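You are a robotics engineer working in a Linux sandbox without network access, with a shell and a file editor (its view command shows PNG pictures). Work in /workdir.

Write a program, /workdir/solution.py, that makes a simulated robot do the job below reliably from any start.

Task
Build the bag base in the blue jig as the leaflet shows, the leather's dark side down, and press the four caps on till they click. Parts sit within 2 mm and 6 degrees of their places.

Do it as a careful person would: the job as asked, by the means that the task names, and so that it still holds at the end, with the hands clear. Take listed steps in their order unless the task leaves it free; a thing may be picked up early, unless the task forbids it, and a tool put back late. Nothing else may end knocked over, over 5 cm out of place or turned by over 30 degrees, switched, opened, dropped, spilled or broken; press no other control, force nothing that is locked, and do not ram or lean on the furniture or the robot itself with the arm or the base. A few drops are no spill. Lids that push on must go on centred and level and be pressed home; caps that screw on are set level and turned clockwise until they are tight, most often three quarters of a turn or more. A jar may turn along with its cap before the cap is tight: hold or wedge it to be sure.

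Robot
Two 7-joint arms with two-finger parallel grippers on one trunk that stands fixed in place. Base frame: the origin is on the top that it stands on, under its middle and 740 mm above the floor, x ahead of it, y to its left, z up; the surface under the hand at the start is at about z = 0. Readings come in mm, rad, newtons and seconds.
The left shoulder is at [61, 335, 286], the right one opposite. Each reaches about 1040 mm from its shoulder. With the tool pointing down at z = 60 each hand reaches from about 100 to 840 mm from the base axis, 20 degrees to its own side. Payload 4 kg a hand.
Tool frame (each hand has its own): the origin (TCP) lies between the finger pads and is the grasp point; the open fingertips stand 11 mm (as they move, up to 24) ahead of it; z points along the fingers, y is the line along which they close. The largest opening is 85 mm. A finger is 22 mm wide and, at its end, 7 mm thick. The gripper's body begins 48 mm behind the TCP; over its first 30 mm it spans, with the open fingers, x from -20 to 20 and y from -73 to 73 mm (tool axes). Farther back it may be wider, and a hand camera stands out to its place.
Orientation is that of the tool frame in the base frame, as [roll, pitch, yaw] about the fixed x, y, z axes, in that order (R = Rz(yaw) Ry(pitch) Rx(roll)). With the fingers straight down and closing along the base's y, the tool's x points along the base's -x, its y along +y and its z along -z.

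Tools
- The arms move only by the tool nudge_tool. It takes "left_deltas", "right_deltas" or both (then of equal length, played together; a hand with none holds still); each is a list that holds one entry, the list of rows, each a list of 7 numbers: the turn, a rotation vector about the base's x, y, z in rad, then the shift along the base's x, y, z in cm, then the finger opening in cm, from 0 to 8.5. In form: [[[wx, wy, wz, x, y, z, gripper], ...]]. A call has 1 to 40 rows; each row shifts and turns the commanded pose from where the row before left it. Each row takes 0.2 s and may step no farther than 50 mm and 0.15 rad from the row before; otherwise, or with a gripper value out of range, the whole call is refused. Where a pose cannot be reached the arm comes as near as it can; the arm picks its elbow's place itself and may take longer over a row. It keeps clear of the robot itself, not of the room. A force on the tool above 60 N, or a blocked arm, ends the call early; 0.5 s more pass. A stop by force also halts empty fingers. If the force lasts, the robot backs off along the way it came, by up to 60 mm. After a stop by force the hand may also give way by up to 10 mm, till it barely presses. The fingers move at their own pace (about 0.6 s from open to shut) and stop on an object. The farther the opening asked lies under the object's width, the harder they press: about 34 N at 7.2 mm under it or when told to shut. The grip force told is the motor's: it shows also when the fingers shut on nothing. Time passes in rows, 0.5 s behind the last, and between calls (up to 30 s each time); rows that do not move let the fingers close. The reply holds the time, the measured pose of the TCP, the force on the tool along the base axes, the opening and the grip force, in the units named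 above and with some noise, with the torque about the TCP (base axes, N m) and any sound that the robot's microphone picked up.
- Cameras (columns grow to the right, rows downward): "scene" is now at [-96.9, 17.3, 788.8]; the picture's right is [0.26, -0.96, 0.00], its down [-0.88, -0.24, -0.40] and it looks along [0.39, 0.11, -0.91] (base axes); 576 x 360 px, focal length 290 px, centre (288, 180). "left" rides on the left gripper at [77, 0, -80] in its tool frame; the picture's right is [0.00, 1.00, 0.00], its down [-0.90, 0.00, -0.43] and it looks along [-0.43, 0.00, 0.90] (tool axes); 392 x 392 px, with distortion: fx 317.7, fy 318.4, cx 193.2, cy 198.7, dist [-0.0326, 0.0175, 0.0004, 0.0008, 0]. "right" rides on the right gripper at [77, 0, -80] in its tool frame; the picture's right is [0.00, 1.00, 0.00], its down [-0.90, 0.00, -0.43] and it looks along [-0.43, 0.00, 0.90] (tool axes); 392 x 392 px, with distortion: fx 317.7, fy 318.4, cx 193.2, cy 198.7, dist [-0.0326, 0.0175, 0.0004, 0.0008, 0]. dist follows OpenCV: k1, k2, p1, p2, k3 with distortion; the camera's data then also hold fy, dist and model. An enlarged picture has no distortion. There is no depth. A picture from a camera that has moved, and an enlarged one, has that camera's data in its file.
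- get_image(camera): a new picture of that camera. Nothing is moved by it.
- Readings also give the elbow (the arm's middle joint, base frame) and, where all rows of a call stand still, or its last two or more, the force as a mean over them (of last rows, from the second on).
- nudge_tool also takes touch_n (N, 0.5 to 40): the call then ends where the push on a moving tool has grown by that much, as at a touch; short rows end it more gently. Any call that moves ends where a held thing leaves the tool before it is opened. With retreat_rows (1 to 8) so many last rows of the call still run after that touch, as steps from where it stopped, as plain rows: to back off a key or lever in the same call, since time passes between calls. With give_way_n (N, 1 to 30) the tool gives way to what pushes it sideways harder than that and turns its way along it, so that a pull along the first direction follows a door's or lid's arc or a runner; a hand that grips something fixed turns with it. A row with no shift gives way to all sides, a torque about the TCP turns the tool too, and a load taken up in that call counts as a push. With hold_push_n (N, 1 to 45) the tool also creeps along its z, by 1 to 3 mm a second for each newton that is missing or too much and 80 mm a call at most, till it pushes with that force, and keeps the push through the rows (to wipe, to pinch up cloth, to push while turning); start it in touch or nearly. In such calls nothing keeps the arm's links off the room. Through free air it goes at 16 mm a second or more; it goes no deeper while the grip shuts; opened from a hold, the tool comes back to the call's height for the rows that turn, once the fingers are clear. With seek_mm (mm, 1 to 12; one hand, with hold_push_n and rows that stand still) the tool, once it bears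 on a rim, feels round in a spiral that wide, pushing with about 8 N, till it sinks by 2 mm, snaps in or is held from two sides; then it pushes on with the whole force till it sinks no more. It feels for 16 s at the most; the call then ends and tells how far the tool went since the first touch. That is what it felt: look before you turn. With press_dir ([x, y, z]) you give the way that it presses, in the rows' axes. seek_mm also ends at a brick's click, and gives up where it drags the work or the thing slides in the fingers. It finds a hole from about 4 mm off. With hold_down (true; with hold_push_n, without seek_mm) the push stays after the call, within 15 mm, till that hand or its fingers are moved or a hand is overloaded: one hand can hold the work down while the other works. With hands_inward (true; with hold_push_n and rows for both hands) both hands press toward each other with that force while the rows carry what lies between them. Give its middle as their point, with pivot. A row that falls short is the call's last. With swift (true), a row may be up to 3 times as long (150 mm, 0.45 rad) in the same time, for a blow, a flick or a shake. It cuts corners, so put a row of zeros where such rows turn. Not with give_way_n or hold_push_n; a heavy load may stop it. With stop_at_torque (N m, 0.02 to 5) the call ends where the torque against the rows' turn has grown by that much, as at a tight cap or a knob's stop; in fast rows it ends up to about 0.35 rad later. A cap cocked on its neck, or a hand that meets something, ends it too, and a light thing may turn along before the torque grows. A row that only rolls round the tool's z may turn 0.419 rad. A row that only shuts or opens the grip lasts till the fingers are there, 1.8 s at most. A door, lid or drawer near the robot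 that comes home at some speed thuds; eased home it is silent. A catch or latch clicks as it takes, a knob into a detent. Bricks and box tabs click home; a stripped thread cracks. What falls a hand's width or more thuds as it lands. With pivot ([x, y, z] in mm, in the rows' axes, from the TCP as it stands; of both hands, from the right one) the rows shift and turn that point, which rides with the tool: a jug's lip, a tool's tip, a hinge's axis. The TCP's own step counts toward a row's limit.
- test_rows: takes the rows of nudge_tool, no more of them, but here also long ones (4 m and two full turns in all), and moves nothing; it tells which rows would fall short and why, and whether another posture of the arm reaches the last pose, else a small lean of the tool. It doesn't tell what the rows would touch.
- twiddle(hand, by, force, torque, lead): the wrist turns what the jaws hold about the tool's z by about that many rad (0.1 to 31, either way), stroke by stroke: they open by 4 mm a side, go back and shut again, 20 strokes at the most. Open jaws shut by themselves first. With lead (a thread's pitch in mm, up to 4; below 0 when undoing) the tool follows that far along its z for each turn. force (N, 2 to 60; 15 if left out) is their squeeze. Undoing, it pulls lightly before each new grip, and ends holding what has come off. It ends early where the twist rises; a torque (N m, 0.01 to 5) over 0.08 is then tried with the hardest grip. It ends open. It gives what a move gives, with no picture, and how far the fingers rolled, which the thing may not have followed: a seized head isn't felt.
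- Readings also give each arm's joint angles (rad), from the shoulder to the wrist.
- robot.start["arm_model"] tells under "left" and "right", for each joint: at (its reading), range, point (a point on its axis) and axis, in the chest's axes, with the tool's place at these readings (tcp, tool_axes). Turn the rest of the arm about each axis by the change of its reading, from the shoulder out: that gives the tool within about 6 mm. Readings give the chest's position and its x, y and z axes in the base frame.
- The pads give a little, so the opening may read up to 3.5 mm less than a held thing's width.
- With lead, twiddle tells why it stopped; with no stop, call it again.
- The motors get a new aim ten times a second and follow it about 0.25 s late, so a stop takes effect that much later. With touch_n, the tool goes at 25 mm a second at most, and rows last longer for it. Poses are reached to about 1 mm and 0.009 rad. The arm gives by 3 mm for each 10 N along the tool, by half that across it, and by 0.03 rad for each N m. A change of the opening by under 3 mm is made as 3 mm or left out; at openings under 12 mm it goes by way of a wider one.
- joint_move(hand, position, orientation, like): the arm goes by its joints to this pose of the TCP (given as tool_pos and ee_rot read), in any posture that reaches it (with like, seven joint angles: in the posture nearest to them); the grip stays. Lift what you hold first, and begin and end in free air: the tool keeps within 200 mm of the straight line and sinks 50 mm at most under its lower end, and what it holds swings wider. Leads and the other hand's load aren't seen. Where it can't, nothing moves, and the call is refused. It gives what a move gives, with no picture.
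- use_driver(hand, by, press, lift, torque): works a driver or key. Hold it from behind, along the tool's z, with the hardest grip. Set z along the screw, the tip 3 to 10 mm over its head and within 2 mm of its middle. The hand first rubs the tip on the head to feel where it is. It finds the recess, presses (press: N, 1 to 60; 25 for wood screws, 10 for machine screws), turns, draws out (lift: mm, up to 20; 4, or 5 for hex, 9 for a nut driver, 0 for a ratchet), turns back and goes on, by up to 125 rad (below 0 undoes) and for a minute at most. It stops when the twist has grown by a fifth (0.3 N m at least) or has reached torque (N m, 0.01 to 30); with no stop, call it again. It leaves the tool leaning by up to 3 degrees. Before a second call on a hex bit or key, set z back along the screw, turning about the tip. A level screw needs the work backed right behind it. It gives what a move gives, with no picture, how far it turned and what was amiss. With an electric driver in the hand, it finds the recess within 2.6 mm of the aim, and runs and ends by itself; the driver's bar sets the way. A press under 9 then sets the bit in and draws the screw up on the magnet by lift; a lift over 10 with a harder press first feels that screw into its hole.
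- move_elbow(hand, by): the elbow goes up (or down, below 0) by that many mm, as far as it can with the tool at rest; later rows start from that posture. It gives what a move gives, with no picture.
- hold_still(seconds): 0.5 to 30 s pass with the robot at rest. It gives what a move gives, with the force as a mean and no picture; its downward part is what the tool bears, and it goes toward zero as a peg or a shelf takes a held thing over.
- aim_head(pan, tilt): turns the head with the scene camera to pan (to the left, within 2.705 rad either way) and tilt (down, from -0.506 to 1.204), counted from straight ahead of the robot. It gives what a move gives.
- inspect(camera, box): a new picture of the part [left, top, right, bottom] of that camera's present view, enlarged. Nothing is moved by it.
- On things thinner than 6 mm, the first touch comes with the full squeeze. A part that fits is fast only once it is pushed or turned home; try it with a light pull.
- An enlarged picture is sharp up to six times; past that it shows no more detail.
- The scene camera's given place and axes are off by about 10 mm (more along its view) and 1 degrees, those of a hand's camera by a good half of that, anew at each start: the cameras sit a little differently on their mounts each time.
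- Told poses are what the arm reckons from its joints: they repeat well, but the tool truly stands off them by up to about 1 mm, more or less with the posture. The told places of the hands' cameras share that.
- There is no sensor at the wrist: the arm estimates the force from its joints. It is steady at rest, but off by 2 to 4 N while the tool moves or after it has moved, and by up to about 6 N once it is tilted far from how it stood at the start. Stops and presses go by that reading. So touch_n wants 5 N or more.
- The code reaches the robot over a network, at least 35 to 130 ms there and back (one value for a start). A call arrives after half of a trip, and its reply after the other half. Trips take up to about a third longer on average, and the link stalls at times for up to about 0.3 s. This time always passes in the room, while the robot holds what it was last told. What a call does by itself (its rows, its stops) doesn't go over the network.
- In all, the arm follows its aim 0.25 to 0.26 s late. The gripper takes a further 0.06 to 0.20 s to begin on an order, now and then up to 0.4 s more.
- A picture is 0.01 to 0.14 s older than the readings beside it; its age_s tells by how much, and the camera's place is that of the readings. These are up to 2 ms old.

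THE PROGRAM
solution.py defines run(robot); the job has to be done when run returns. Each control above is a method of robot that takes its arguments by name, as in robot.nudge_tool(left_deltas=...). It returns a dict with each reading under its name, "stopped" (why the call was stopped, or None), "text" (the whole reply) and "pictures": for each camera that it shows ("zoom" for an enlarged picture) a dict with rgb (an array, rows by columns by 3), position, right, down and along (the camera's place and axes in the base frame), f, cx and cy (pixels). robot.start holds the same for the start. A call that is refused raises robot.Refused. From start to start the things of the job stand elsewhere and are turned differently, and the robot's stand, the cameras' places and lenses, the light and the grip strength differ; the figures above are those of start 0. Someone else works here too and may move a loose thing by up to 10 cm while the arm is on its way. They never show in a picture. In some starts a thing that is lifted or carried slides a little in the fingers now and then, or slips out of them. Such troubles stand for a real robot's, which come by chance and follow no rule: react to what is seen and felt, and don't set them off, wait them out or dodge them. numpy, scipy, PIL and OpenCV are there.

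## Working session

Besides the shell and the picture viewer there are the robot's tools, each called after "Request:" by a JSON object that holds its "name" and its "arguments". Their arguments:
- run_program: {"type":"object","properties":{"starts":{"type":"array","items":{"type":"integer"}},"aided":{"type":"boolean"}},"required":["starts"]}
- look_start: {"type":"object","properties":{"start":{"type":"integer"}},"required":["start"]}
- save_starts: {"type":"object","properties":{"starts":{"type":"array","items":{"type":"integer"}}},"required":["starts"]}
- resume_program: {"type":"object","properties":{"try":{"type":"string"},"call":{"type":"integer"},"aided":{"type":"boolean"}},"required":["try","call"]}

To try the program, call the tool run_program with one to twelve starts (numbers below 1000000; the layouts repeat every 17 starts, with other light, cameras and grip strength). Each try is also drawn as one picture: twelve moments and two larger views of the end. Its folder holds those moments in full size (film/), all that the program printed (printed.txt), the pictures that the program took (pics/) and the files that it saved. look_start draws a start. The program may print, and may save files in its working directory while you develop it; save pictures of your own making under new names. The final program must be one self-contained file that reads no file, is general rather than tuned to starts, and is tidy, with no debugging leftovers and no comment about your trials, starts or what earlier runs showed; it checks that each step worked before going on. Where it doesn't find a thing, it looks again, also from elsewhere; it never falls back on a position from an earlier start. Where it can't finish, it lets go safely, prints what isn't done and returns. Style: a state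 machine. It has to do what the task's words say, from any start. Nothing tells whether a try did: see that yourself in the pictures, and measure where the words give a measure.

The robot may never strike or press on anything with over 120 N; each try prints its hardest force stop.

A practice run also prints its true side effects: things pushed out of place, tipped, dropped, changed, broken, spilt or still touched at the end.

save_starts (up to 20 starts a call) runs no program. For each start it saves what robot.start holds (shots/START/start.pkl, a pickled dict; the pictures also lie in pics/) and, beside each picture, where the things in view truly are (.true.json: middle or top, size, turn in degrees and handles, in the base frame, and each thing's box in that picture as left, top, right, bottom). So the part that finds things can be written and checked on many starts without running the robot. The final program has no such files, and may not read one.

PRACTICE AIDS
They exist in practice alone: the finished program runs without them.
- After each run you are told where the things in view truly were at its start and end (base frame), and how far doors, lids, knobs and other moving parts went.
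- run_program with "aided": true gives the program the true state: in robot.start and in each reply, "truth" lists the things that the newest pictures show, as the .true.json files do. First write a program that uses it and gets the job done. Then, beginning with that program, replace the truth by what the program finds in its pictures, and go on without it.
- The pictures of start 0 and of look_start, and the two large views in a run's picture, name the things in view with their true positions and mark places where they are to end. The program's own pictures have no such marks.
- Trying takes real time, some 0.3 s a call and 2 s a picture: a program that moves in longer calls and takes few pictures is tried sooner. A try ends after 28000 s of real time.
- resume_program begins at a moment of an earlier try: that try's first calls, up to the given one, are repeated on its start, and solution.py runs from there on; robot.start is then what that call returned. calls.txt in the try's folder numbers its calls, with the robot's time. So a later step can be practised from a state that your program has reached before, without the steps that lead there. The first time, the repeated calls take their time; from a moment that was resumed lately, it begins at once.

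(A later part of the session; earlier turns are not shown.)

```bash
cd /workdir; ls; wc -l src/*; cat mk.sh; cat src/00_head.py src/10_geom.py src/20_picture.py
```

```text
__pycache__
cal0.py
conv.py
dbg.py
dev.py
e1.py
e2.py
e3.py
e4.py
e5.py
e6.py
e7.py
e8.py
kin.py
lv.sh
m0.py
mk.sh
mont.py
pics
runs
shots
solution.py
src
start0
t1.py
t10.py
t2.py
t3.py
t4.py
t5.py
t6.py
t7.py
t8.py
t9.py
vis0.py
xlib.py
   83 src/00_head.py
  112 src/10_geom.py
   73 src/20_picture.py
   79 src/22_find.py
  278 src/24_fit.py
  243 src/30_arm.py
  667 src/40_build.py
 1535 total
#!/bin/bash
# mk.sh [clean | RUN CALL [extra.py]]
cd /workdir
if [ "$1" = clean ]; then cat src/*.py > solution.py; else cat src/*.py dbg.py > solution.py; fi
if [ -n "$2" ]; then echo "_RESUME='$(cat runs/$1/s$(printf %04d $2).txt)'" >> solution.py; fi
if [ -n "$3" ]; then cat $3 >> solution.py; fi
if [ -n "$X" ]; then cat $X >> solution.py; fi
python -m py_compile solution.py && (python -m pyflakes solution.py 2>/dev/null | head)
"""Build the bag base in the blue jig: four feet, three panels, four caps.

The scene camera finds the parts roughly. The hand cameras, calibrated on the
jig's pockets, measure them and their places finely. A state machine (class
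Builder) looks at the jig, fetches the next part, fits it and checks it.
Lengths are in mm, angles in rad, forces in N.
"""

from contextlib import suppress
from dataclasses import dataclass
from functools import cached_property, partial
from itertools import product

import cv2
import numpy as np
from scipy.optimize import least_squares
from scipy.spatial.transform import Rotation

# Heights over the table.
BOARD_TOP = 9.0
JIG_TOP = 28.0
POCKET_FLOOR = 23.0
SURFACES = np.array([0.0, BOARD_TOP, POCKET_FLOOR, JIG_TOP])

# Sizes of the parts.
JIG_SIZE = np.array([240.0, 90.0])
PANEL_SIZE = np.array([200.0, 56.0])
PANEL_CORNER = 13.0
PANELS = {"leather": 4.0, "stiffener": 3.0, "lining": 3.0}  # thicknesses, in the leaflet's order
PATTERN = np.array([[75.0, 15, 0], [75, -15, 0], [-75, 15, 0], [-75, -15, 0]])  # pockets and holes
POCKET_RADIUS = 8.0
HOLE_RADIUS = 2.7
HEAD_RADIUS = 7.5
HEAD_HEIGHT = 9.0
PIN_RADIUS = 2.0
PIN_TIP_RADIUS = 0.95
PIN_LENGTH = 15.0
HEAD_TOP = POCKET_FLOOR + HEAD_HEIGHT
PIN_TOP = HEAD_TOP + PIN_LENGTH
STACK_TOPS = HEAD_TOP + np.cumsum([0.0, *PANELS.values()])  # with no, one, two and three panels on
CAP_RADIUS = 7.5
CAP_CROWN_RADIUS = 7.0
BORE_RADIUS = 2.15
CAP_HEIGHT = 7.6  # to the rim of its crown
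CAP_DOME = 0.9
CAP_HOME = PIN_TOP + 4.0  # the rim of its crown, once it has clicked
RAIL_OFFSET = 53.0  # the rack's two rails, from the middle of a panel on it

# Colours, counted from the board's wood: redness, yellowness, and how far each may stray.
WOOD = (140.0, 134.0, 109.0)  # till the board itself has been seen
TINTS = {
    "board": (-0.1, 0.0, 0.27, 0.14),
    "jig": (-0.55, -0.75, 0.45, 0.3),
    "leather": (0.3, 0.16, 0.18, 0.17),
    "stiffener": (-0.18, -0.35, 0.16, 0.075),
    "cap": (-0.3, -0.24, 0.3, 0.15),
    "lining": (0.87, -0.35, 0.4, 0.3),
}
BRASS_YELLOWNESS = 0.36

# The hand.
FINGERTIP = 24.0  # from the TCP to the closed fingertips, the point that poses here stand for
DOWN = np.diag([-1.0, 1.0, -1.0])
UP = np.array([0.0, 0.0, 1.0])
WRIST_LENGTH = 333.5  # from the fingertips back to the wrist's middle
HAND_SPINE = np.array([[60, 0, -110], [0, 40, -100], [0, -40, -100], [0, 0, -200], [0, 0, -WRIST_LENGTH]])
WRIST_REACH = (235.0, 730.0)  # least and greatest distance of the wrist from the shoulder
POST_RADIUS = 74.0  # nothing lies nearer to the mast's or an arm's axis
TRAVEL_HEIGHT = 70.0
ROOMY = 200.0  # this far ahead of the robot, a hand turns freely
OVERVIEW_HEIGHT = 310.0  # clears all that stands on the table
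GATES = {"left": (280.0, 120.0, 200.0), "right": (280.0, -120.0, 200.0)}  # on the way to and from the parks
PARKS = {"left": (400.0, 450.0, 430.0), "right": (420.0, -420.0, 430.0)}
WORK_MIDDLE, WORK_HALF = (270.0, -20.0), (250.0, 520.0)  # the part of the table that is searched
MOST_STEPS = 800
MOST_SETBACKS = 80
MOST_SETBACKS_A_PART = 24


class Setback(Exception):
    """A step did not work; the state machine looks again and goes on from there."""


# ---------------------------------------------------------------- geometry

def unit(v):
    return v / np.linalg.norm(v, axis=-1, keepdims=True)


def heading(angle):
    angle = np.asarray(angle, float)
    return np.stack([np.cos(angle), np.sin(angle), np.zeros_like(angle)], -1)


def wrap(angle, period=2 * np.pi):
    return (angle + period / 2) % period - period / 2


def level_distance(a, b):
    return float(np.hypot(a[0] - b[0], a[1] - b[1]))


def at_height(point, z):
    return np.array([point[0], point[1], z], float)


@dataclass
class Frame:
    """A place and three axes (the columns of R)."""
    p: np.ndarray
    R: np.ndarray

    @staticmethod
    def level(point, yaw=0.0):
        return Frame(np.array(point, float), Rotation.from_rotvec(UP * yaw).as_matrix())

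    @property
    def yaw(self):
        return float(np.arctan2(self.R[1, 0], self.R[0, 0]))

    @property
    def tilt(self):
        return float(np.arccos(np.clip(self.R[2, 2], -1, 1)))

    def outer(self, points):
        return self.p + np.asarray(points, float) @ self.R.T

    def inner(self, points):
        return (np.asarray(points, float) - self.p) @ self.R

    def times(self, other):
        return Frame(self.outer(other.p), self.R @ other.R)

    def inverse(self):
        return Frame(-self.p @ self.R, self.R.T)

    def moved(self, step):
        """This frame shifted by step[:3] and turned by step[3:], along its own axes."""
        return self.times(Frame(np.asarray(step[:3], float), Rotation.from_rotvec(step[3:6]).as_matrix()))


def pose(point, yaw, lean=0.0, roll=0.0):
    """A hand's pose: the fingertips' place, then yaw, lean (camera side up) and roll."""
    return np.array([*point, yaw, lean, roll], float)


def hand_frame(hand_pose):
    return Frame(hand_pose[:3].copy(), Rotation.from_euler("ZYX", hand_pose[3:]).as_matrix() @ DOWN)


def hand_pose(frame, near_yaw):
    yaw, lean, roll = Rotation.from_matrix(frame.R @ DOWN).as_euler("ZYX")
    return pose(frame.p, near_yaw + wrap(yaw - near_yaw), lean, roll)


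def wrist_of(hand_pose):
    return hand_frame(hand_pose).outer(HAND_SPINE[-1])


def raised(start, by):
    return start + np.array([0, 0, by, 0, 0, 0])


def finger_rise(gap):
    """How far the fingertips draw back from their closed place at this opening."""
    return 57.0 - np.sqrt(57.15 ** 2 - (gap / 2 - 6) ** 2)


def finger_points(gap, side):
    """Points on the outside of one finger, in the hand's frame."""
    sections = ((0, 11, 7), (8, 11, 9), (20, 11, 14), (38, 20, 25), (70, 20, 35))  # height, half width, thickness
    return np.array([(x, side * (gap / 2 + y), -height - finger_rise(gap)) for height, half, thickness in sections
                     for x in np.linspace(-half, half, 5) for y in (0, thickness / 2, thickness)])


def hand_points(gap):
    """Points on the outside of the fingers and of the gripper's body, in the hand's frame."""
    body = [46 * heading(angle) - UP * height for angle in np.arange(12) * np.pi / 6 for height in range(100, 240, 20)]
    return np.vstack([finger_points(gap, 1), finger_points(gap, -1), body])


def clearance(points, boxes):
    """The least distance of the points from boxes, each given by its top's frame and its half size."""
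    least = np.inf
    for top, half in boxes:
        local = top.inner(points)
        least = min(least, np.maximum((np.abs(local[:, :2]) - half).max(1), local[:, 2]).min())
    return least


def around(point, half):
    """The corners of a level square round a point."""
    return point + half * np.array([[1, 1, 0], [1, -1, 0], [-1, 1, 0], [-1, -1, 0]])


# ---------------------------------------------------------------- pictures

def told_camera(data):
    axes = np.array([data["right"], data["down"], data["along"]], float).T
    return Frame(np.array(data["position"], float), Rotation.from_matrix(axes).as_matrix())


class Picture:
    """A picture with its camera; `error` is how the camera truly stands off its told place."""

    def __init__(self, data, told, error, wood=np.ones(3)):
        self.rgb = np.asarray(data["rgb"], np.float32)
        self.told = told
        self.camera = self.told.moved(error)
        self.focal = np.array([data["f"], data.get("fy", data["f"])], float)
        self.middle = np.array([data["cx"], data["cy"]], float) - 0.5
        self.size = np.array(self.rgb.shape[1::-1])
        self.wood = np.asarray(wood, np.float32)
        self.hidden = np.zeros(self.rgb.shape[:2], np.uint8)

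    @cached_property
    def slopes(self):
        """The colours' change from pixel to pixel, to the right and downward."""
        smooth = cv2.GaussianBlur(self.rgb, (0, 0), 1.0 if self.focal[0] < 1000 else 1.4)
        return np.gradient(smooth, axis=1), np.gradient(smooth, axis=0)

    @cached_property
    def sharp_slopes(self):
        """The same, without the soft changes of shade and gloss."""
        return [slope - cv2.GaussianBlur(slope, (0, 0), 2.5) for slope in self.slopes]

    def project(self, points):
        seen = self.camera.inner(points)
        return self.middle + self.focal * seen[..., :2] / np.maximum(seen[..., 2:], 1.0)

    def rays(self, pixels):
        flat = (np.asarray(pixels, float) - self.middle) / self.focal
        return unit(np.concatenate([flat, np.ones_like(flat[..., :1])], -1) @ self.camera.R.T)

    def on_plane(self, pixels, z):
        rays = self.rays(pixels)
        return self.camera.p + rays * (z - self.camera.p[2]) / rays[..., 2:]

    def hide(self, points):
        """Leave out what lies behind the body that these points span."""
        cv2.fillConvexPoly(self.hidden, cv2.convexHull(np.int32(self.project(points))), 1)

    def shows(self, points, margin=2):
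        pixels = self.project(points)
        kept = np.clip(pixels, margin, self.size - 1 - margin)
        return np.all(pixels == kept, axis=-1) & (self.hidden[np.int32(kept[..., 1]), np.int32(kept[..., 0])] == 0)

    def sample(self, points):
        """The colours at a two-dimensional array of points."""
        pixels = self.project(points).astype(np.float32)
        return cv2.remap(self.rgb, pixels[..., 0], pixels[..., 1], cv2.INTER_LINEAR, borderMode=cv2.BORDER_REPLICATE)

    def pixels_per_mm(self, point):
        return float(self.focal[0] / self.camera.inner(point)[2])

    def plan(self, frame, half, scale):
        """The frame's xy plane seen from straight above: colours, and each pixel's point."""
        xs, ys = (np.arange(-h, h + 1e-6, 1 / scale) for h in np.broadcast_to(half, 2))
        grid = np.stack([*np.meshgrid(xs, ys), np.zeros((len(ys), len(xs)))], -1)
        points = frame.outer(grid)
        return self.sample(points), points

    def tints(self, colours):
        """Redness and yellowness (logs of R/G and G/B), counted from those of the board's wood."""
        logs = np.log(colours + 4.0) - np.log(self.wood + 4.0)
        return logs[..., 0] - logs[..., 1], logs[..., 1] - logs[..., 2]
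```

```bash
cd /workdir; cat src/22_find.py
```

```text
# ---------------------------------------------------------------- finding things roughly

def likeness(picture, colours, kind):
    """From 0 to 1: how well the colours agree with those of this kind of thing."""
    red, yellow = picture.tints(colours)
    if kind == "foot":
        return np.clip((yellow - BRASS_YELLOWNESS) * 8 + 0.5, 0, 1) * (red < 0.6)
    own_red, own_yellow, red_spread, yellow_spread = TINTS[kind]
    return np.exp(-(((red - own_red) / red_spread) ** 2 + ((yellow - own_yellow) / yellow_spread) ** 2) ** 2)


def likeness_plan(pictures, kind, middle, half, scale):
    """The likeness over a level patch, put together from the pictures, and each pixel's point."""
    plan = 0.0
    for picture in pictures:
        colours, points = picture.plan(Frame.level(middle), half, scale)
        plan = np.maximum(plan, picture.shows(points) * likeness(picture, colours, kind))
    return plan.astype(np.float32), points


def find_slab(pictures, kind, middle, half):
    """The frame of the jig or of a panel, from its colour and size; None where it isn't seen."""
    size = JIG_SIZE if kind == "jig" else PANEL_SIZE
    scale, border = 0.5, 8.0
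    plan, points = likeness_plan(pictures, kind, middle, half, scale)
    reach = int((np.hypot(*size) / 2 + border) * scale)
    xs, ys = np.meshgrid(*[np.arange(-reach, reach + 1) / scale] * 2)

    def rectangle(yaw, size):
        beyond = np.maximum(np.abs(xs * np.cos(yaw) + ys * np.sin(yaw)) - size[0] / 2,
                            np.abs(ys * np.cos(yaw) - xs * np.sin(yaw)) - size[1] / 2)
        return np.clip(0.5 - beyond * scale, 0, 1)

    def best_place(yaw):
        inside = rectangle(yaw, size)
        around = rectangle(yaw, size + 2 * border) - inside
        if kind == "jig":
            inside -= rectangle(yaw, PANEL_SIZE)  # where panels may cover it
        pattern = (inside / inside.sum() - around / around.sum()).astype(np.float32)
        _, score, _, (column, row) = cv2.minMaxLoc(cv2.filter2D(plan, -1, pattern, borderType=cv2.BORDER_CONSTANT))
        return score, yaw, row, column

    yaw = max(map(best_place, np.arange(0, np.pi, 0.1)))[1]
    score, yaw, row, column = max(map(best_place, yaw + np.linspace(-0.07, 0.07, 11)))
    return Frame.level(points[row, column], yaw % np.pi) if score > 0.45 else None


def find_small(picture, kind, middle, half):
    """Places that may hold a foot or a cap, each with a score: brass spots, or grey ones unlike all round them."""
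    colours, points = picture.plan(Frame.level(middle), half, 1.0)

    def blurred(plan, width):
        return cv2.GaussianBlur(np.float32(plan), (0, 0), width)

    score = blurred(likeness(picture, colours, kind), 3)
    if kind == "cap":
        light = np.log(colours.mean(-1) + 8)
        detail = np.abs(blurred(light, 1) - blurred(light, 3))
        traits = blurred(np.dstack([*picture.tints(colours), 0.4 * light, 3 * detail]), 3.5)
        shifts = np.rint(20 * heading(np.arange(48) * np.pi / 24)[:, :2]).astype(int)
        unlike = np.min([np.linalg.norm(traits - np.roll(traits, shift, (0, 1)), axis=-1) for shift in shifts], axis=0)
        grey_round = np.median([np.roll(score, shift, (0, 1)) for shift in shifts], axis=0)
        print_round = blurred(light < blurred(light, 10) - 0.3, 30) * grey_round > 0.012  # as on the leaflet
        score = np.tanh(6 * unlike) * np.minimum(1, 2 * score) * (1 - 0.3 * grey_round) * ~print_round
    score = score * picture.shows(points, 8 * picture.pixels_per_mm(middle))
    peaks = (score > 0.3) & (score == cv2.dilate(score, np.ones((19, 19))))
    return list(zip(score[peaks], points[peaks]))


def learn_wood(pictures, jig):
    """The colour of the board round the jig, as this camera gives it."""
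    samples = []
    for picture in pictures:
        colours, points = picture.plan(jig, JIG_SIZE / 2 + 30, 0.5)
        beside = np.any(np.abs(jig.inner(points)[..., :2]) > JIG_SIZE / 2 + 10, axis=-1)
        samples.append(colours[beside & picture.shows(points) & (colours.max(-1) < 250)])
    return np.median(np.concatenate(samples), axis=0)
```

```bash
cd /workdir; cat src/24_fit.py
```

```text
# ---------------------------------------------------------------- measuring things finely

@dataclass
class Outline:
    """Points on a thing's upper edges, in its own frame, with counterclockwise tangents.

    `walls` marks the points that have a low wall beneath them. `contrast` weighs the
    colours' change outward across the edge; None takes any change.
    """
    points: np.ndarray
    tangents: np.ndarray
    walls: np.ndarray
    contrast: tuple = None

    def __add__(self, other):
        return Outline(np.vstack([self.points, other.points]), np.vstack([self.tangents, other.tangents]),
                       np.append(self.walls, other.walls), self.contrast)

    def only(self, chosen):
        return Outline(self.points[chosen], self.tangents[chosen], self.walls[chosen], self.contrast)

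    def distinct(self, picture, frame):
        """The points in view, but for those whose wall shows and doubles the edge."""
        facing = np.sum((frame.inner(picture.camera.p) - self.points) * np.cross(self.tangents, UP), axis=1) > 0
        return self.only(picture.shows(frame.outer(self.points), 4) & ~(facing & self.walls))

    def seen(self, picture, frame):
        """The points' pixels and outward directions in the picture."""
        pixels = picture.project(frame.outer(self.points))
        along = unit(picture.project(frame.outer(self.points + 0.1 * self.tangents)) - pixels)
        return pixels, along[:, ::-1] * [-1, 1]

    def slopes(self, picture):
        if self.contrast is None:
            return picture.slopes
        return [(slope @ np.float32(self.contrast))[..., None] for slope in picture.slopes]

    def strength(self, slopes):
        return np.linalg.norm(slopes, axis=-1) if self.contrast is None else slopes[..., 0]


def circles(middles, radius, contrast=None, count=48):
    angles = np.arange(count) * 2 * np.pi / count
    points = (np.reshape(middles, (-1, 1, 3)) + radius * heading(angles)).reshape(-1, 3)
    return Outline(points, np.resize(heading(angles + np.pi / 2), points.shape), np.full(len(points), False), contrast)


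class Drum(Outline):
    """The outline of a cap in any position: its rims and its bore where they show, and its flanks."""

    def distinct(self, picture, frame):
        eye = unit(frame.inner(picture.camera.p) + UP * CAP_HEIGHT / 2)
        outline = circles(-UP * CAP_HEIGHT, BORE_RADIUS, count=24).only(np.full(24, eye[2] < -0.2))
        for z, radius, face in ((0.0, CAP_CROWN_RADIUS, 1), (-CAP_HEIGHT, CAP_RADIUS, -1)):
            rim = circles(UP * z, radius)
            outline += rim.only((rim.points[:, :2] @ eye[:2] > 0) | (face * eye[2] > 0.1))
        if abs(eye[2]) < 0.9:
            across, steps = unit(np.cross(eye, UP)) * CAP_RADIUS, np.arange(1.5, CAP_HEIGHT - 0.5, 0.8)[:, None]
            for side in (1, -1):
                outline += Outline(side * across - UP * steps, UP + 0 * steps, np.full(len(steps), False))
        return outline.distinct(picture, frame)

    def slopes(self, picture):
        return picture.sharp_slopes


def panel_outline():
    """The holes and the straight edges of a panel, from the middle of its upper face."""
    outline = circles(PATTERN, HOLE_RADIUS, count=24)
    for quarter in range(4):
        outward, along = heading(quarter * np.pi / 2), heading((quarter + 1) * np.pi / 2)
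        distance, half = PANEL_SIZE[quarter % 2] / 2, PANEL_SIZE[1 - quarter % 2] / 2 - PANEL_CORNER
        steps = np.arange(-half, half, 2.5)[:, None]
        outline += Outline(outward * distance + along * steps, along + 0 * steps, np.full(len(steps), True))
    return outline


POCKET = circles(np.zeros(3), POCKET_RADIUS, contrast=(-0.5, 0.0, 1.0))
HEAD = circles(np.zeros(3), HEAD_RADIUS)
PIN_TIP = circles(np.zeros(3), PIN_TIP_RADIUS, contrast=(0.0, -1.0, 0.0), count=32)
CROWN = circles(np.zeros(3), CAP_CROWN_RADIUS)
UNDERSIDE = circles(np.zeros(3), CAP_RADIUS) + circles(np.zeros(3), BORE_RADIUS, count=32)
DRUM = Drum(CROWN.points, CROWN.tangents, CROWN.walls)
PANEL = panel_outline()


def match(picture, frame, outline, reach):
    """The frame, shifted in its plane by up to `reach`, at which the picture shows the outline best, and a score."""
    scale = picture.pixels_per_mm(frame.p)
    shrink = min(1.0, 4.0 / scale)
    span = int(reach * scale * shrink) + 1
    slopes = [np.atleast_3d(cv2.resize(s, None, fx=shrink, fy=shrink, interpolation=cv2.INTER_AREA))
              for s in outline.slopes(picture)]
    soft = 2 * np.median(np.hypot(*slopes)) + 0.5
    damping = np.sqrt((slopes[0] ** 2 + slopes[1] ** 2).sum(-1, keepdims=True)) + 2 * soft
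    across, down = (np.pad(s / damping, ((2 * span,) * 2, (2 * span,) * 2, (0, 0))) for s in slopes)
    pixels, normals = outline.distinct(picture, frame).seen(picture, frame)
    score = np.zeros((2 * span + 1,) * 2, np.float32)
    for (x, y), (nx, ny) in zip(np.rint((pixels + 0.5) * shrink - 0.5).astype(int) + span, np.float32(normals)):
        window = np.s_[max(y, 0):y + 2 * span + 1, max(x, 0):x + 2 * span + 1]
        if across[window].shape[:2] == score.shape:
            strength = outline.strength(across[window] * nx + down[window] * ny)
            score += strength * np.abs(strength)
    shift = (np.array(cv2.minMaxLoc(score)[3]) - span) / shrink
    return Frame(picture.on_plane(picture.project(frame.p) + shift, frame.p[2]), frame.R), float(score.max())


def trace(picture, frame, outline, width):
    """Looks across each point of the outline for the strongest edge within `width`.

    Gives the points in view, the edges' pixels, their normals, and which edges run the outline's way.
    """
    outline = outline.distinct(picture, frame)
    if not len(outline.points):
        return outline.points, np.zeros((0, 2)), np.zeros((0, 2)), np.zeros(0, bool)
    pixels, normals = outline.seen(picture, frame)
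    steps = np.linspace(-1, 1, 33) * max(width * picture.pixels_per_mm(frame.p), 2.5)
    grid = np.float32(pixels[:, None] + steps[:, None] * normals[:, None])
    across, down = (np.atleast_3d(cv2.remap(s, grid[..., 0], grid[..., 1], cv2.INTER_CUBIC))
                    for s in outline.slopes(picture))
    nx, ny = normals.T[..., None, None]
    strength = outline.strength(across * nx + down * ny)
    each, best = np.arange(len(pixels)), np.argmax(strength[:, 1:-1], axis=1) + 1
    before, peak, after = (strength[each, best + k] for k in (-1, 0, 1))
    between = np.clip((after - before) / (2 * np.maximum(2 * peak - before - after, 1e-6)), -1, 1)
    offsets = steps[best] + between * (steps[1] - steps[0])
    aligned = peak > 2 * np.abs(outline.strength(down * nx - across * ny)[each, best])
    return outline.points, pixels + offsets[:, None] * normals, normals, aligned


def fit(pictures, frame, outline, free, widths=(1.5, 0.7, 0.6)):
    """Fits the outline to the pictures' edges; `free` names the ways it may move, from "xyzuvw" (shifts, turns).

    Gives the frame and the share of the outline that the pictures bear out.
    """
    axes = np.diag([1, 1, 1] + [1 / np.abs(outline.points).max()] * 3)[["xyzuvw".index(way) for way in free]]
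    scales = [picture.pixels_per_mm(frame.p) for picture in pictures]

    def misses(step):
        moved = frame.moved(step @ axes)
        return np.concatenate([np.sum((picture.project(moved.outer(points)) - edges) * normals, -1) / max(scale * 0.2, 0.8)
                               for picture, scale, (points, edges, normals, _) in zip(pictures, scales, traces)])

    for width in widths:
        traces = [trace(picture, frame, outline, width) for picture in pictures]
        aligned = np.concatenate([traced[3] for traced in traces])
        if aligned.sum() < 12:
            return frame, 0.0
        step = least_squares(lambda s: np.append(misses(s)[aligned], 0.1 * s), np.zeros(len(free)),
                             loss="cauchy", f_scale=max(0.6, width / 2), max_nfev=30).x
        support = float(np.mean(aligned & (np.abs(misses(step)) < 1)))
        frame = frame.moved(step @ axes)
    return frame, support


def locate(picture, frame, outline, reach, free="xy"):
    return fit([picture], match(picture, frame, outline, reach)[0], outline, free)


def locate_circle(picture, point, outline, reach):
    """As locate, for a level circle at a known height, which may look a little larger or smaller than it is."""
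    frame, support = locate(picture, Frame.level(point), outline, reach, "xyz")
    return Frame.level(picture.on_plane(picture.project(frame.p), point[2])), support


def pattern_frame(places):
    """The level frame that lays the hole pattern best on these four places."""
    middle = np.mean(places, axis=0)
    turn = np.sum(((places - middle) @ [1, 1j, 0]) * (PATTERN @ [1, -1j, 0]))
    return Frame.level(middle, np.angle(turn))


def calibrate_camera(sights, jig, error):
    """Finds a hand camera's error and the jig's frame from sights (picture, pocket's number, pixel)."""
    def misses(x):
        pockets = Frame.level((x[6], x[7], JIG_TOP), x[8]).outer(PATTERN)
        for picture, _, _ in sights:
            picture.camera = picture.told.moved(x[:6])
        return np.concatenate([x[:3] / 100, x[3:6] * 5]
                              + [picture.project(pockets[k]) - pixel for picture, k, pixel in sights])

    x = least_squares(misses, [*error, *jig.p[:2], jig.yaw], loss="soft_l1", f_scale=0.4, x_scale="jac").x
    return x[:6], Frame.level((x[6], x[7], JIG_TOP), x[8]), float(np.std(misses(x)[6:]))


def axis_frame(point, yaw, tilt):
    """The frame of a round part whose axis is tilted from upright toward the heading `yaw`."""
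    return Frame(np.array(point, float), Rotation.from_euler("ZY", [yaw, tilt]).as_matrix())


def fit_brass(pictures, near):
    """Lays a foot's silhouette, at any tilt, on the brass near this point. Gives its frame and the support."""
    rim = heading(np.arange(24) * np.pi / 12)
    head = np.vstack([rim * HEAD_RADIUS, rim * HEAD_RADIUS - UP * (HEAD_HEIGHT - 1), rim * 6.6 - UP * HEAD_HEIGHT])
    pin = np.vstack([rim * PIN_RADIUS, rim * PIN_RADIUS + UP * (PIN_LENGTH - 2.5), rim + UP * PIN_LENGTH])
    ways = heading(np.arange(120) * np.pi / 60)[:, :2].T
    borders = []
    for picture in pictures:
        brass = likeness(picture, cv2.GaussianBlur(picture.rgb, (0, 0), 1), "foot") > 0.5
        scale = picture.pixels_per_mm(near)
        lines = [line[:, 0] for line in cv2.findContours(np.uint8(brass), cv2.RETR_EXTERNAL, cv2.CHAIN_APPROX_NONE)[0]
                 if cv2.contourArea(line) > 8 * scale ** 2
                 and np.linalg.norm(line[:, 0].mean(0) - picture.project(near)) < 18 * scale]
        if not lines:
            return None, 0.0
        border = np.vstack(lines)
        borders.append((picture, scale, border[::len(border) // 70 + 1]))

    def misses(x):
        frame = axis_frame(x[:3], x[3], x[4])
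        return np.concatenate([
            np.min([np.max(border @ ways - np.max(picture.project(frame.outer(shape)) @ ways, axis=0), axis=1)
                    for shape in (head, pin)], axis=0) / scale for picture, scale, border in borders])

    starts = [(yaw, np.pi / 2) for yaw in np.arange(8) * np.pi / 4] + [(0.0, 0.1)]
    most = np.array([np.inf] * 4 + [2.1])  # a foot cannot stand on its pin
    best = min((least_squares(misses, [*near, *start], bounds=(-most, most), loss="soft_l1", f_scale=0.4,
                              x_scale=[1, 1, 1, 0.1, 0.1], max_nfev=25) for start in starts), key=lambda found: found.cost)
    return axis_frame(best.x[:3], *best.x[3:]), float(np.mean(np.abs(best.fun) < 0.7))


def match_in_space(pictures, near, outline, heights):
    """Finds a level circle in two pictures taken from different places; it is likely at one of these heights."""
    first, _ = match(pictures[0], Frame.level(near), outline, 10)
    ray = pictures[0].rays(pictures[0].project(first.p))

    def guess(z):
        return Frame.level(first.p + ray * (z - first.p[2]) / ray[2])

    frame, support = max((fit(pictures, guess(z), outline, "xyz") for z in np.arange(5.0, 58.0, 2.0)),
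                         key=lambda found: found[1])
    likely = min(heights, key=lambda z: abs(z - frame.p[2]))
    return fit(pictures, guess(likely), outline, "xy")[0] if abs(likely - frame.p[2]) < 2 else frame, support


def measure_foot(pictures, near):
    """A foot's frame (on its axis, where the pin leaves the head), or None."""
    rough, share = fit_brass(pictures, near)
    if rough is None:
        return None
    if rough.tilt < 0.2:
        frame, support = match_in_space(pictures, rough.p, HEAD, SURFACES + HEAD_HEIGHT)
        if support > 0.6:
            return frame
    return rough if share > 0.6 else None


def crossing(pictures, points):
    """The point nearest to the rays from each picture's camera through its point."""
    rays = [unit(point - picture.camera.p) for picture, point in zip(pictures, points)]
    across = [np.eye(3) - np.outer(ray, ray) for ray in rays]
    return np.linalg.solve(sum(across), sum(a @ point for a, point in zip(across, points)))


def fit_drum(pictures, near):
    """Lays a tilted or lying cap's outline on two pictures. Gives its frame and the support."""
    guesses = []
    for tilt, yaw in product((0.5, 1.5, 1.9, np.pi - 0.5), np.arange(24) * np.pi / 12):
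        frame = axis_frame(near, yaw, tilt).moved([0, 0, CAP_HEIGHT / 2, 0, 0, 0])
        frames, scores = zip(*(match(picture, frame, DRUM, 14) for picture in pictures))
        guesses.append((sum(scores), Frame(crossing(pictures, [found.p for found in frames]), frame.R)))
    guesses.sort(key=lambda guess: -guess[0])
    ways = [way for _, frame in guesses[:10] for way in (frame, frame.moved([0, 0, -CAP_HEIGHT, np.pi, 0, 0]))]
    return max((fit(pictures, way, DRUM, "xyzuv", widths=(1.0, 0.7, 0.6)) for way in ways), key=lambda found: found[1])


def measure_cap(pictures, near):
    """A cap's frame (in the middle of its crown), or None."""
    surfaces = np.array([0.0, BOARD_TOP, STACK_TOPS[-1]])
    upright, support = match_in_space(pictures, near, CROWN, surfaces + CAP_HEIGHT)
    face, share = match_in_space(pictures, near, UNDERSIDE, surfaces + CAP_HEIGHT + CAP_DOME)
    found = [(upright, support), (axis_frame(face.p - UP * CAP_HEIGHT, 0.0, np.pi), share)]
    if max(support, share) < 0.7:
        found.append(fit_drum(pictures, near))
    frame, support = max(found, key=lambda item: item[1])
    return frame if support > 0.5 else None
```

```bash
cd /workdir; cat src/30_arm.py
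```

```text
# ---------------------------------------------------------------- robot

class Camera:
    """Takes enlarged pictures of chosen places."""

    def __init__(self, robot, name):
        self.robot = robot
        self.name = name
        self.lens = robot.start["pictures"][name]
        self.error = np.zeros(6)
        self.wood = np.array(WOOD)

    def picture(self, told, points=None):
        """A picture of these points (or of the whole view) by the camera at its told place."""
        view = Picture(self.lens, told, self.error)
        low, high = np.zeros(2), view.size.astype(float)
        if points is not None:
            pixels = view.project(np.reshape(points, (-1, 3)))
            span = np.clip(np.max(np.ptp(pixels, axis=0) / view.size), 1 / 6, 1) * view.size
            low = np.clip((pixels.min(0) + pixels.max(0) - span) / 2, 0, view.size - span)
            high = low + span
        reply = self.robot.inspect(camera=self.name, box=[int(round(v)) for v in (*low, *high)])
        return Picture(reply["pictures"]["zoom"], told, self.error, self.wood)


class Arm:
    """One arm with its gripper and camera. Heights are over the table as this arm feels it."""

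    def __init__(self, robot, name):
        self.robot = robot
        self.name = name
        self.side = 1 if name == "left" else -1
        self.camera = Camera(robot, name)
        self.reply = robot.start
        self.gap = 85.0
        self.table = 0.0
        self.clicked = False  # set when the microphone picks up a click
        self.calibrated = False
        self.parked = self.has_parked = False
        self.shoulder = np.array(robot.start["arm_model"][name]["point"][1]) + robot.start["chest position"]
        self.aim = hand_pose(self.frame, 0.0)
        self.mount = self.frame.inverse().times(told_camera(self.camera.lens))

    # -- readings

    def reading(self, key):
        return self.reply[f"{self.name}_{key}"]

    @property
    def frame(self):
        axes = Rotation.from_euler("xyz", self.reading("ee_rot")).as_matrix()
        return Frame(np.array(self.reading("tool_pos")) + FINGERTIP * axes[:, 2] - UP * self.table, axes)

    @property
    def pose(self):
        return hand_pose(self.frame, self.aim[3])

    @property
    def opening(self):
        return self.reading("finger_gap")

    @property
    def lens_place(self):
        """The camera's true place in the hand."""
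        return self.mount.moved(self.camera.error)

    def rest(self):
        self.reply = self.robot.hold_still(seconds=0.5)

    def look(self, points=None):
        """A picture whose camera is placed by the hand's own reading, so that both agree."""
        self.rest()
        picture = self.camera.picture(self.frame.times(self.mount), points)
        for side in (1, -1):
            picture.hide(self.frame.outer(finger_points(self.opening, side)))
        return picture

    # -- reach

    def bearing(self, point):
        return float(np.arctan2(point[1] - self.shoulder[1], point[0] - self.shoulder[0]))

    def wound(self, point, yaw):
        """The same yaw, in the turn that the wrist's last joint can take at this point."""
        middle = self.bearing(point) + self.side * np.pi
        return middle + wrap(yaw - middle)

    def comfort(self, target):
        """How far (mm) the arm stays from the ends of its reach, and the hand from the robot's own posts."""
        spine = hand_frame(target).outer(HAND_SPINE)
        distance = np.linalg.norm(spine[-1] - self.shoulder)
        posts = (((0, 0), 75.0), (self.shoulder[:2], 115.0), (self.shoulder[:2] * [1, -1], 130.0))
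        room = min(np.linalg.norm(spine[:, :2] - post, axis=1).min() - radius for post, radius in posts)
        return min(distance - WRIST_REACH[0], WRIST_REACH[1] - distance, room)

    def reaches(self, *path):
        rows = self.rows(path, step=150.0, turn=0.6)
        text = self.robot.test_rows(**{f"{self.name}_deltas": [rows]})["text"]
        return "fall short" not in text

    # -- moves

    def steps(self, path, step, turn=0.13):
        """The poses along a path, in steps no longer than these."""
        poses = [self.aim]
        for target in path:
            start = poses[-1]
            swing = np.abs(target[3:] - start[3:])
            length = np.linalg.norm(target[:3] - start[:3]) + FINGERTIP * swing[1:].sum()
            count = int(max(np.ceil(length / step), np.ceil(np.linalg.norm(swing) / turn), len(poses) == 1))
            poses += [start + (target - start) * (k + 1) / count for k in range(count)]
        return poses

    def rows(self, path, step, turn=0.13):
        frames = [hand_frame(p).moved([0, 0, -FINGERTIP, 0, 0, 0]) for p in self.steps(path, step, turn)]
        return [[*Rotation.from_matrix(b.R @ a.R.T).as_rotvec().tolist(), *((b.p - a.p) / 10).tolist(), self.gap / 10]
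                for a, b in zip(frames, frames[1:])]

    def still(self, count):
        return [[0, 0, 0, 0, 0, 0, self.gap / 10]] * count

    def play(self, rows, **options):
        """Run the rows. Gives why they were stopped, or None."""
        self.parked = False
        for first in range(0, len(rows), 40):
            self.reply = self.robot.nudge_tool(**{f"{self.name}_deltas": [rows[first:first + 40]]}, **options)
            self.clicked |= any(sound in str(self.reply.get("heard")) for sound in ("snap", "click"))
            if self.reply["stopped"]:
                return self.reply["stopped"]
        return None

    def move(self, *path, step=30.0, slack=3.0):
        """Go through free air along these poses, to within `slack` of the last."""
        for way in (path, path[-1:]):
            stopped = self.play(self.rows(way, step))
            self.aim = path[-1].copy()
            miss = np.abs((self.pose - self.aim) * [1, 1, 1, 120, 120, 120]).max()
            if stopped or miss > 3:
                self.aim = self.pose
            if stopped:
                raise Setback(f"the {self.name} arm was stopped: {stopped}")
            if miss <= slack:
                return
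        raise Setback(f"the {self.name} arm fell short")

    def lower(self, z, force=7.0, step=2.5):
        """Go straight down to this height, or to a touch. Tells whether it touched."""
        stopped = self.play(self.rows([pose(at_height(self.aim, z), *self.aim[3:])], step), touch_n=force)
        self.aim[2] = self.pose[2] if stopped else z
        if stopped and "as much as was asked" not in stopped:
            self.aim = self.pose
            raise Setback(f"the {self.name} arm was stopped: {stopped}")
        return bool(stopped)

    def push(self, force):
        """Press straight down with this force."""
        self.lower(self.aim[2] - force * 0.8, force, step=1.0)

    def feel_way_in(self):
        """With the held part on a rim, feel round for the hole. Tells whether it is in."""
        stopped = self.play(self.still(5), hold_push_n=10.0, seek_mm=4.0)
        self.aim = self.pose
        return bool(stopped) and "it sank" in stopped

    def settle(self, target, tolerance=0.3):
        """Come down on a pose again and again, correcting the aim, till the reading agrees."""
        offset = np.zeros(6)
        for attempt in range(7):
            self.move(raised(target + offset, 3) + [0, 0, 0, 0.03 * (attempt > 0), 0, 0], target + offset, step=12.0)
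            miss = self.pose - target
            if np.hypot(miss[0], miss[1]) < tolerance + 0.03 * attempt and abs(miss[3]) < 0.004:
                return
            offset -= miss * (1.0 if attempt == 0 else 0.6)

    def grip(self, gap):
        self.gap = float(gap)
        self.play(self.still(3))

    def rise(self, z, step=20.0):
        """Go straight up to this height, if lower."""
        if self.aim[2] < z:
            self.move(pose(at_height(self.aim, z), *self.aim[3:]), step=step)

    def route(self, target):
        """The way to a pose: up to the travelling height, across, and down. It turns where there is room."""
        distance, turn = level_distance(self.aim, target), np.abs(target[3:] - self.aim[3:]).max()
        if distance < 20 and turn < 0.6 and self.aim[2] > 55:
            return [pose(at_height(target, max(self.aim[2], target[2])), *target[3:]), target]
        start, end = (pose(at_height(p, max(p[2], TRAVEL_HEIGHT)), *p[3:]) for p in (self.aim, target))
        if distance < 120 and turn < 0.6:
            return [start, end, target]
        between = [pose((ROOMY, np.clip(p[1], -ROOMY, ROOMY), p[2]), *p[3:]) for p in (start, end) if p[0] < ROOMY - 20]
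        return [start, *between, end, target]

    def lift_elbow(self):
        """Where the elbow leans out toward the room, bring it back up over the arm."""
        elbow = np.array(self.reading("elbow")) - self.shoulder
        along = unit(wrist_of(self.aim) - self.shoulder)
        out, up = elbow - along * (elbow @ along), unit(UP - along * along[2])
        way = np.linalg.norm(out) * up - out
        if way[2] > 4 and self.side * way[1] < 0 and self.side * elbow[1] > -150:
            with suppress(self.robot.Refused):
                self.reply = self.robot.move_elbow(hand=self.name, by=float(way[2] + 5))

    def travel(self, target, *beyond, step=30.0):
        """Go along the route in legs, minding the elbow before each."""
        poses = self.steps([*self.route(target), *beyond], step)
        gone = np.cumsum(np.linalg.norm(np.diff([wrist_of(p)[:2] for p in poses], axis=0), axis=1))
        legs = np.floor(gone / (gone[-1] + 1) * np.ceil(gone[-1] / 130))
        for leg in np.unique(legs):
            self.lift_elbow()
            self.move(*np.array(poses[1:])[legs == leg], step=step + 1, slack=20.0)

    def view(self, point, yaw, distance):
        """The upright pose from which the camera has this point in the middle of its picture."""
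        yaw = self.wound(point, yaw)
        lens = hand_frame(pose(np.zeros(3), yaw)).times(self.lens_place)
        return pose(point - lens.outer([0, 0, distance]), yaw)

    def come_out(self):
        if self.parked:
            self.move(pose(GATES[self.name], self.side * np.pi / 2), step=45.0)

    def park(self):
        """Stand high at the arm's own side with the elbow up, clear of the other arm and of the view."""
        if self.parked:
            return
        home = pose(PARKS[self.name], self.side * np.pi / 2)
        gate = pose(GATES[self.name], home[3])
        if self.has_parked and self.reaches(*self.route(gate), home):
            self.travel(gate, home, step=45.0)
        else:
            with suppress(Setback):
                self.rise(OVERVIEW_HEIGHT)
        tcp = hand_frame(home).moved([0, 0, -FINGERTIP, 0, 0, 0])
        bearing = self.side * self.bearing(home)
        like = [-bearing, 0.2, 0.0, 1.2, 0.0, 1.7, np.pi / 2 + bearing]
        self.reply = self.robot.joint_move(hand=self.name, position=(tcp.p + UP * self.table).tolist(), like=like,
                                           orientation=Rotation.from_matrix(tcp.R).as_euler("xyz").tolist())
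        self.aim = home
        self.parked = self.has_parked = True
```

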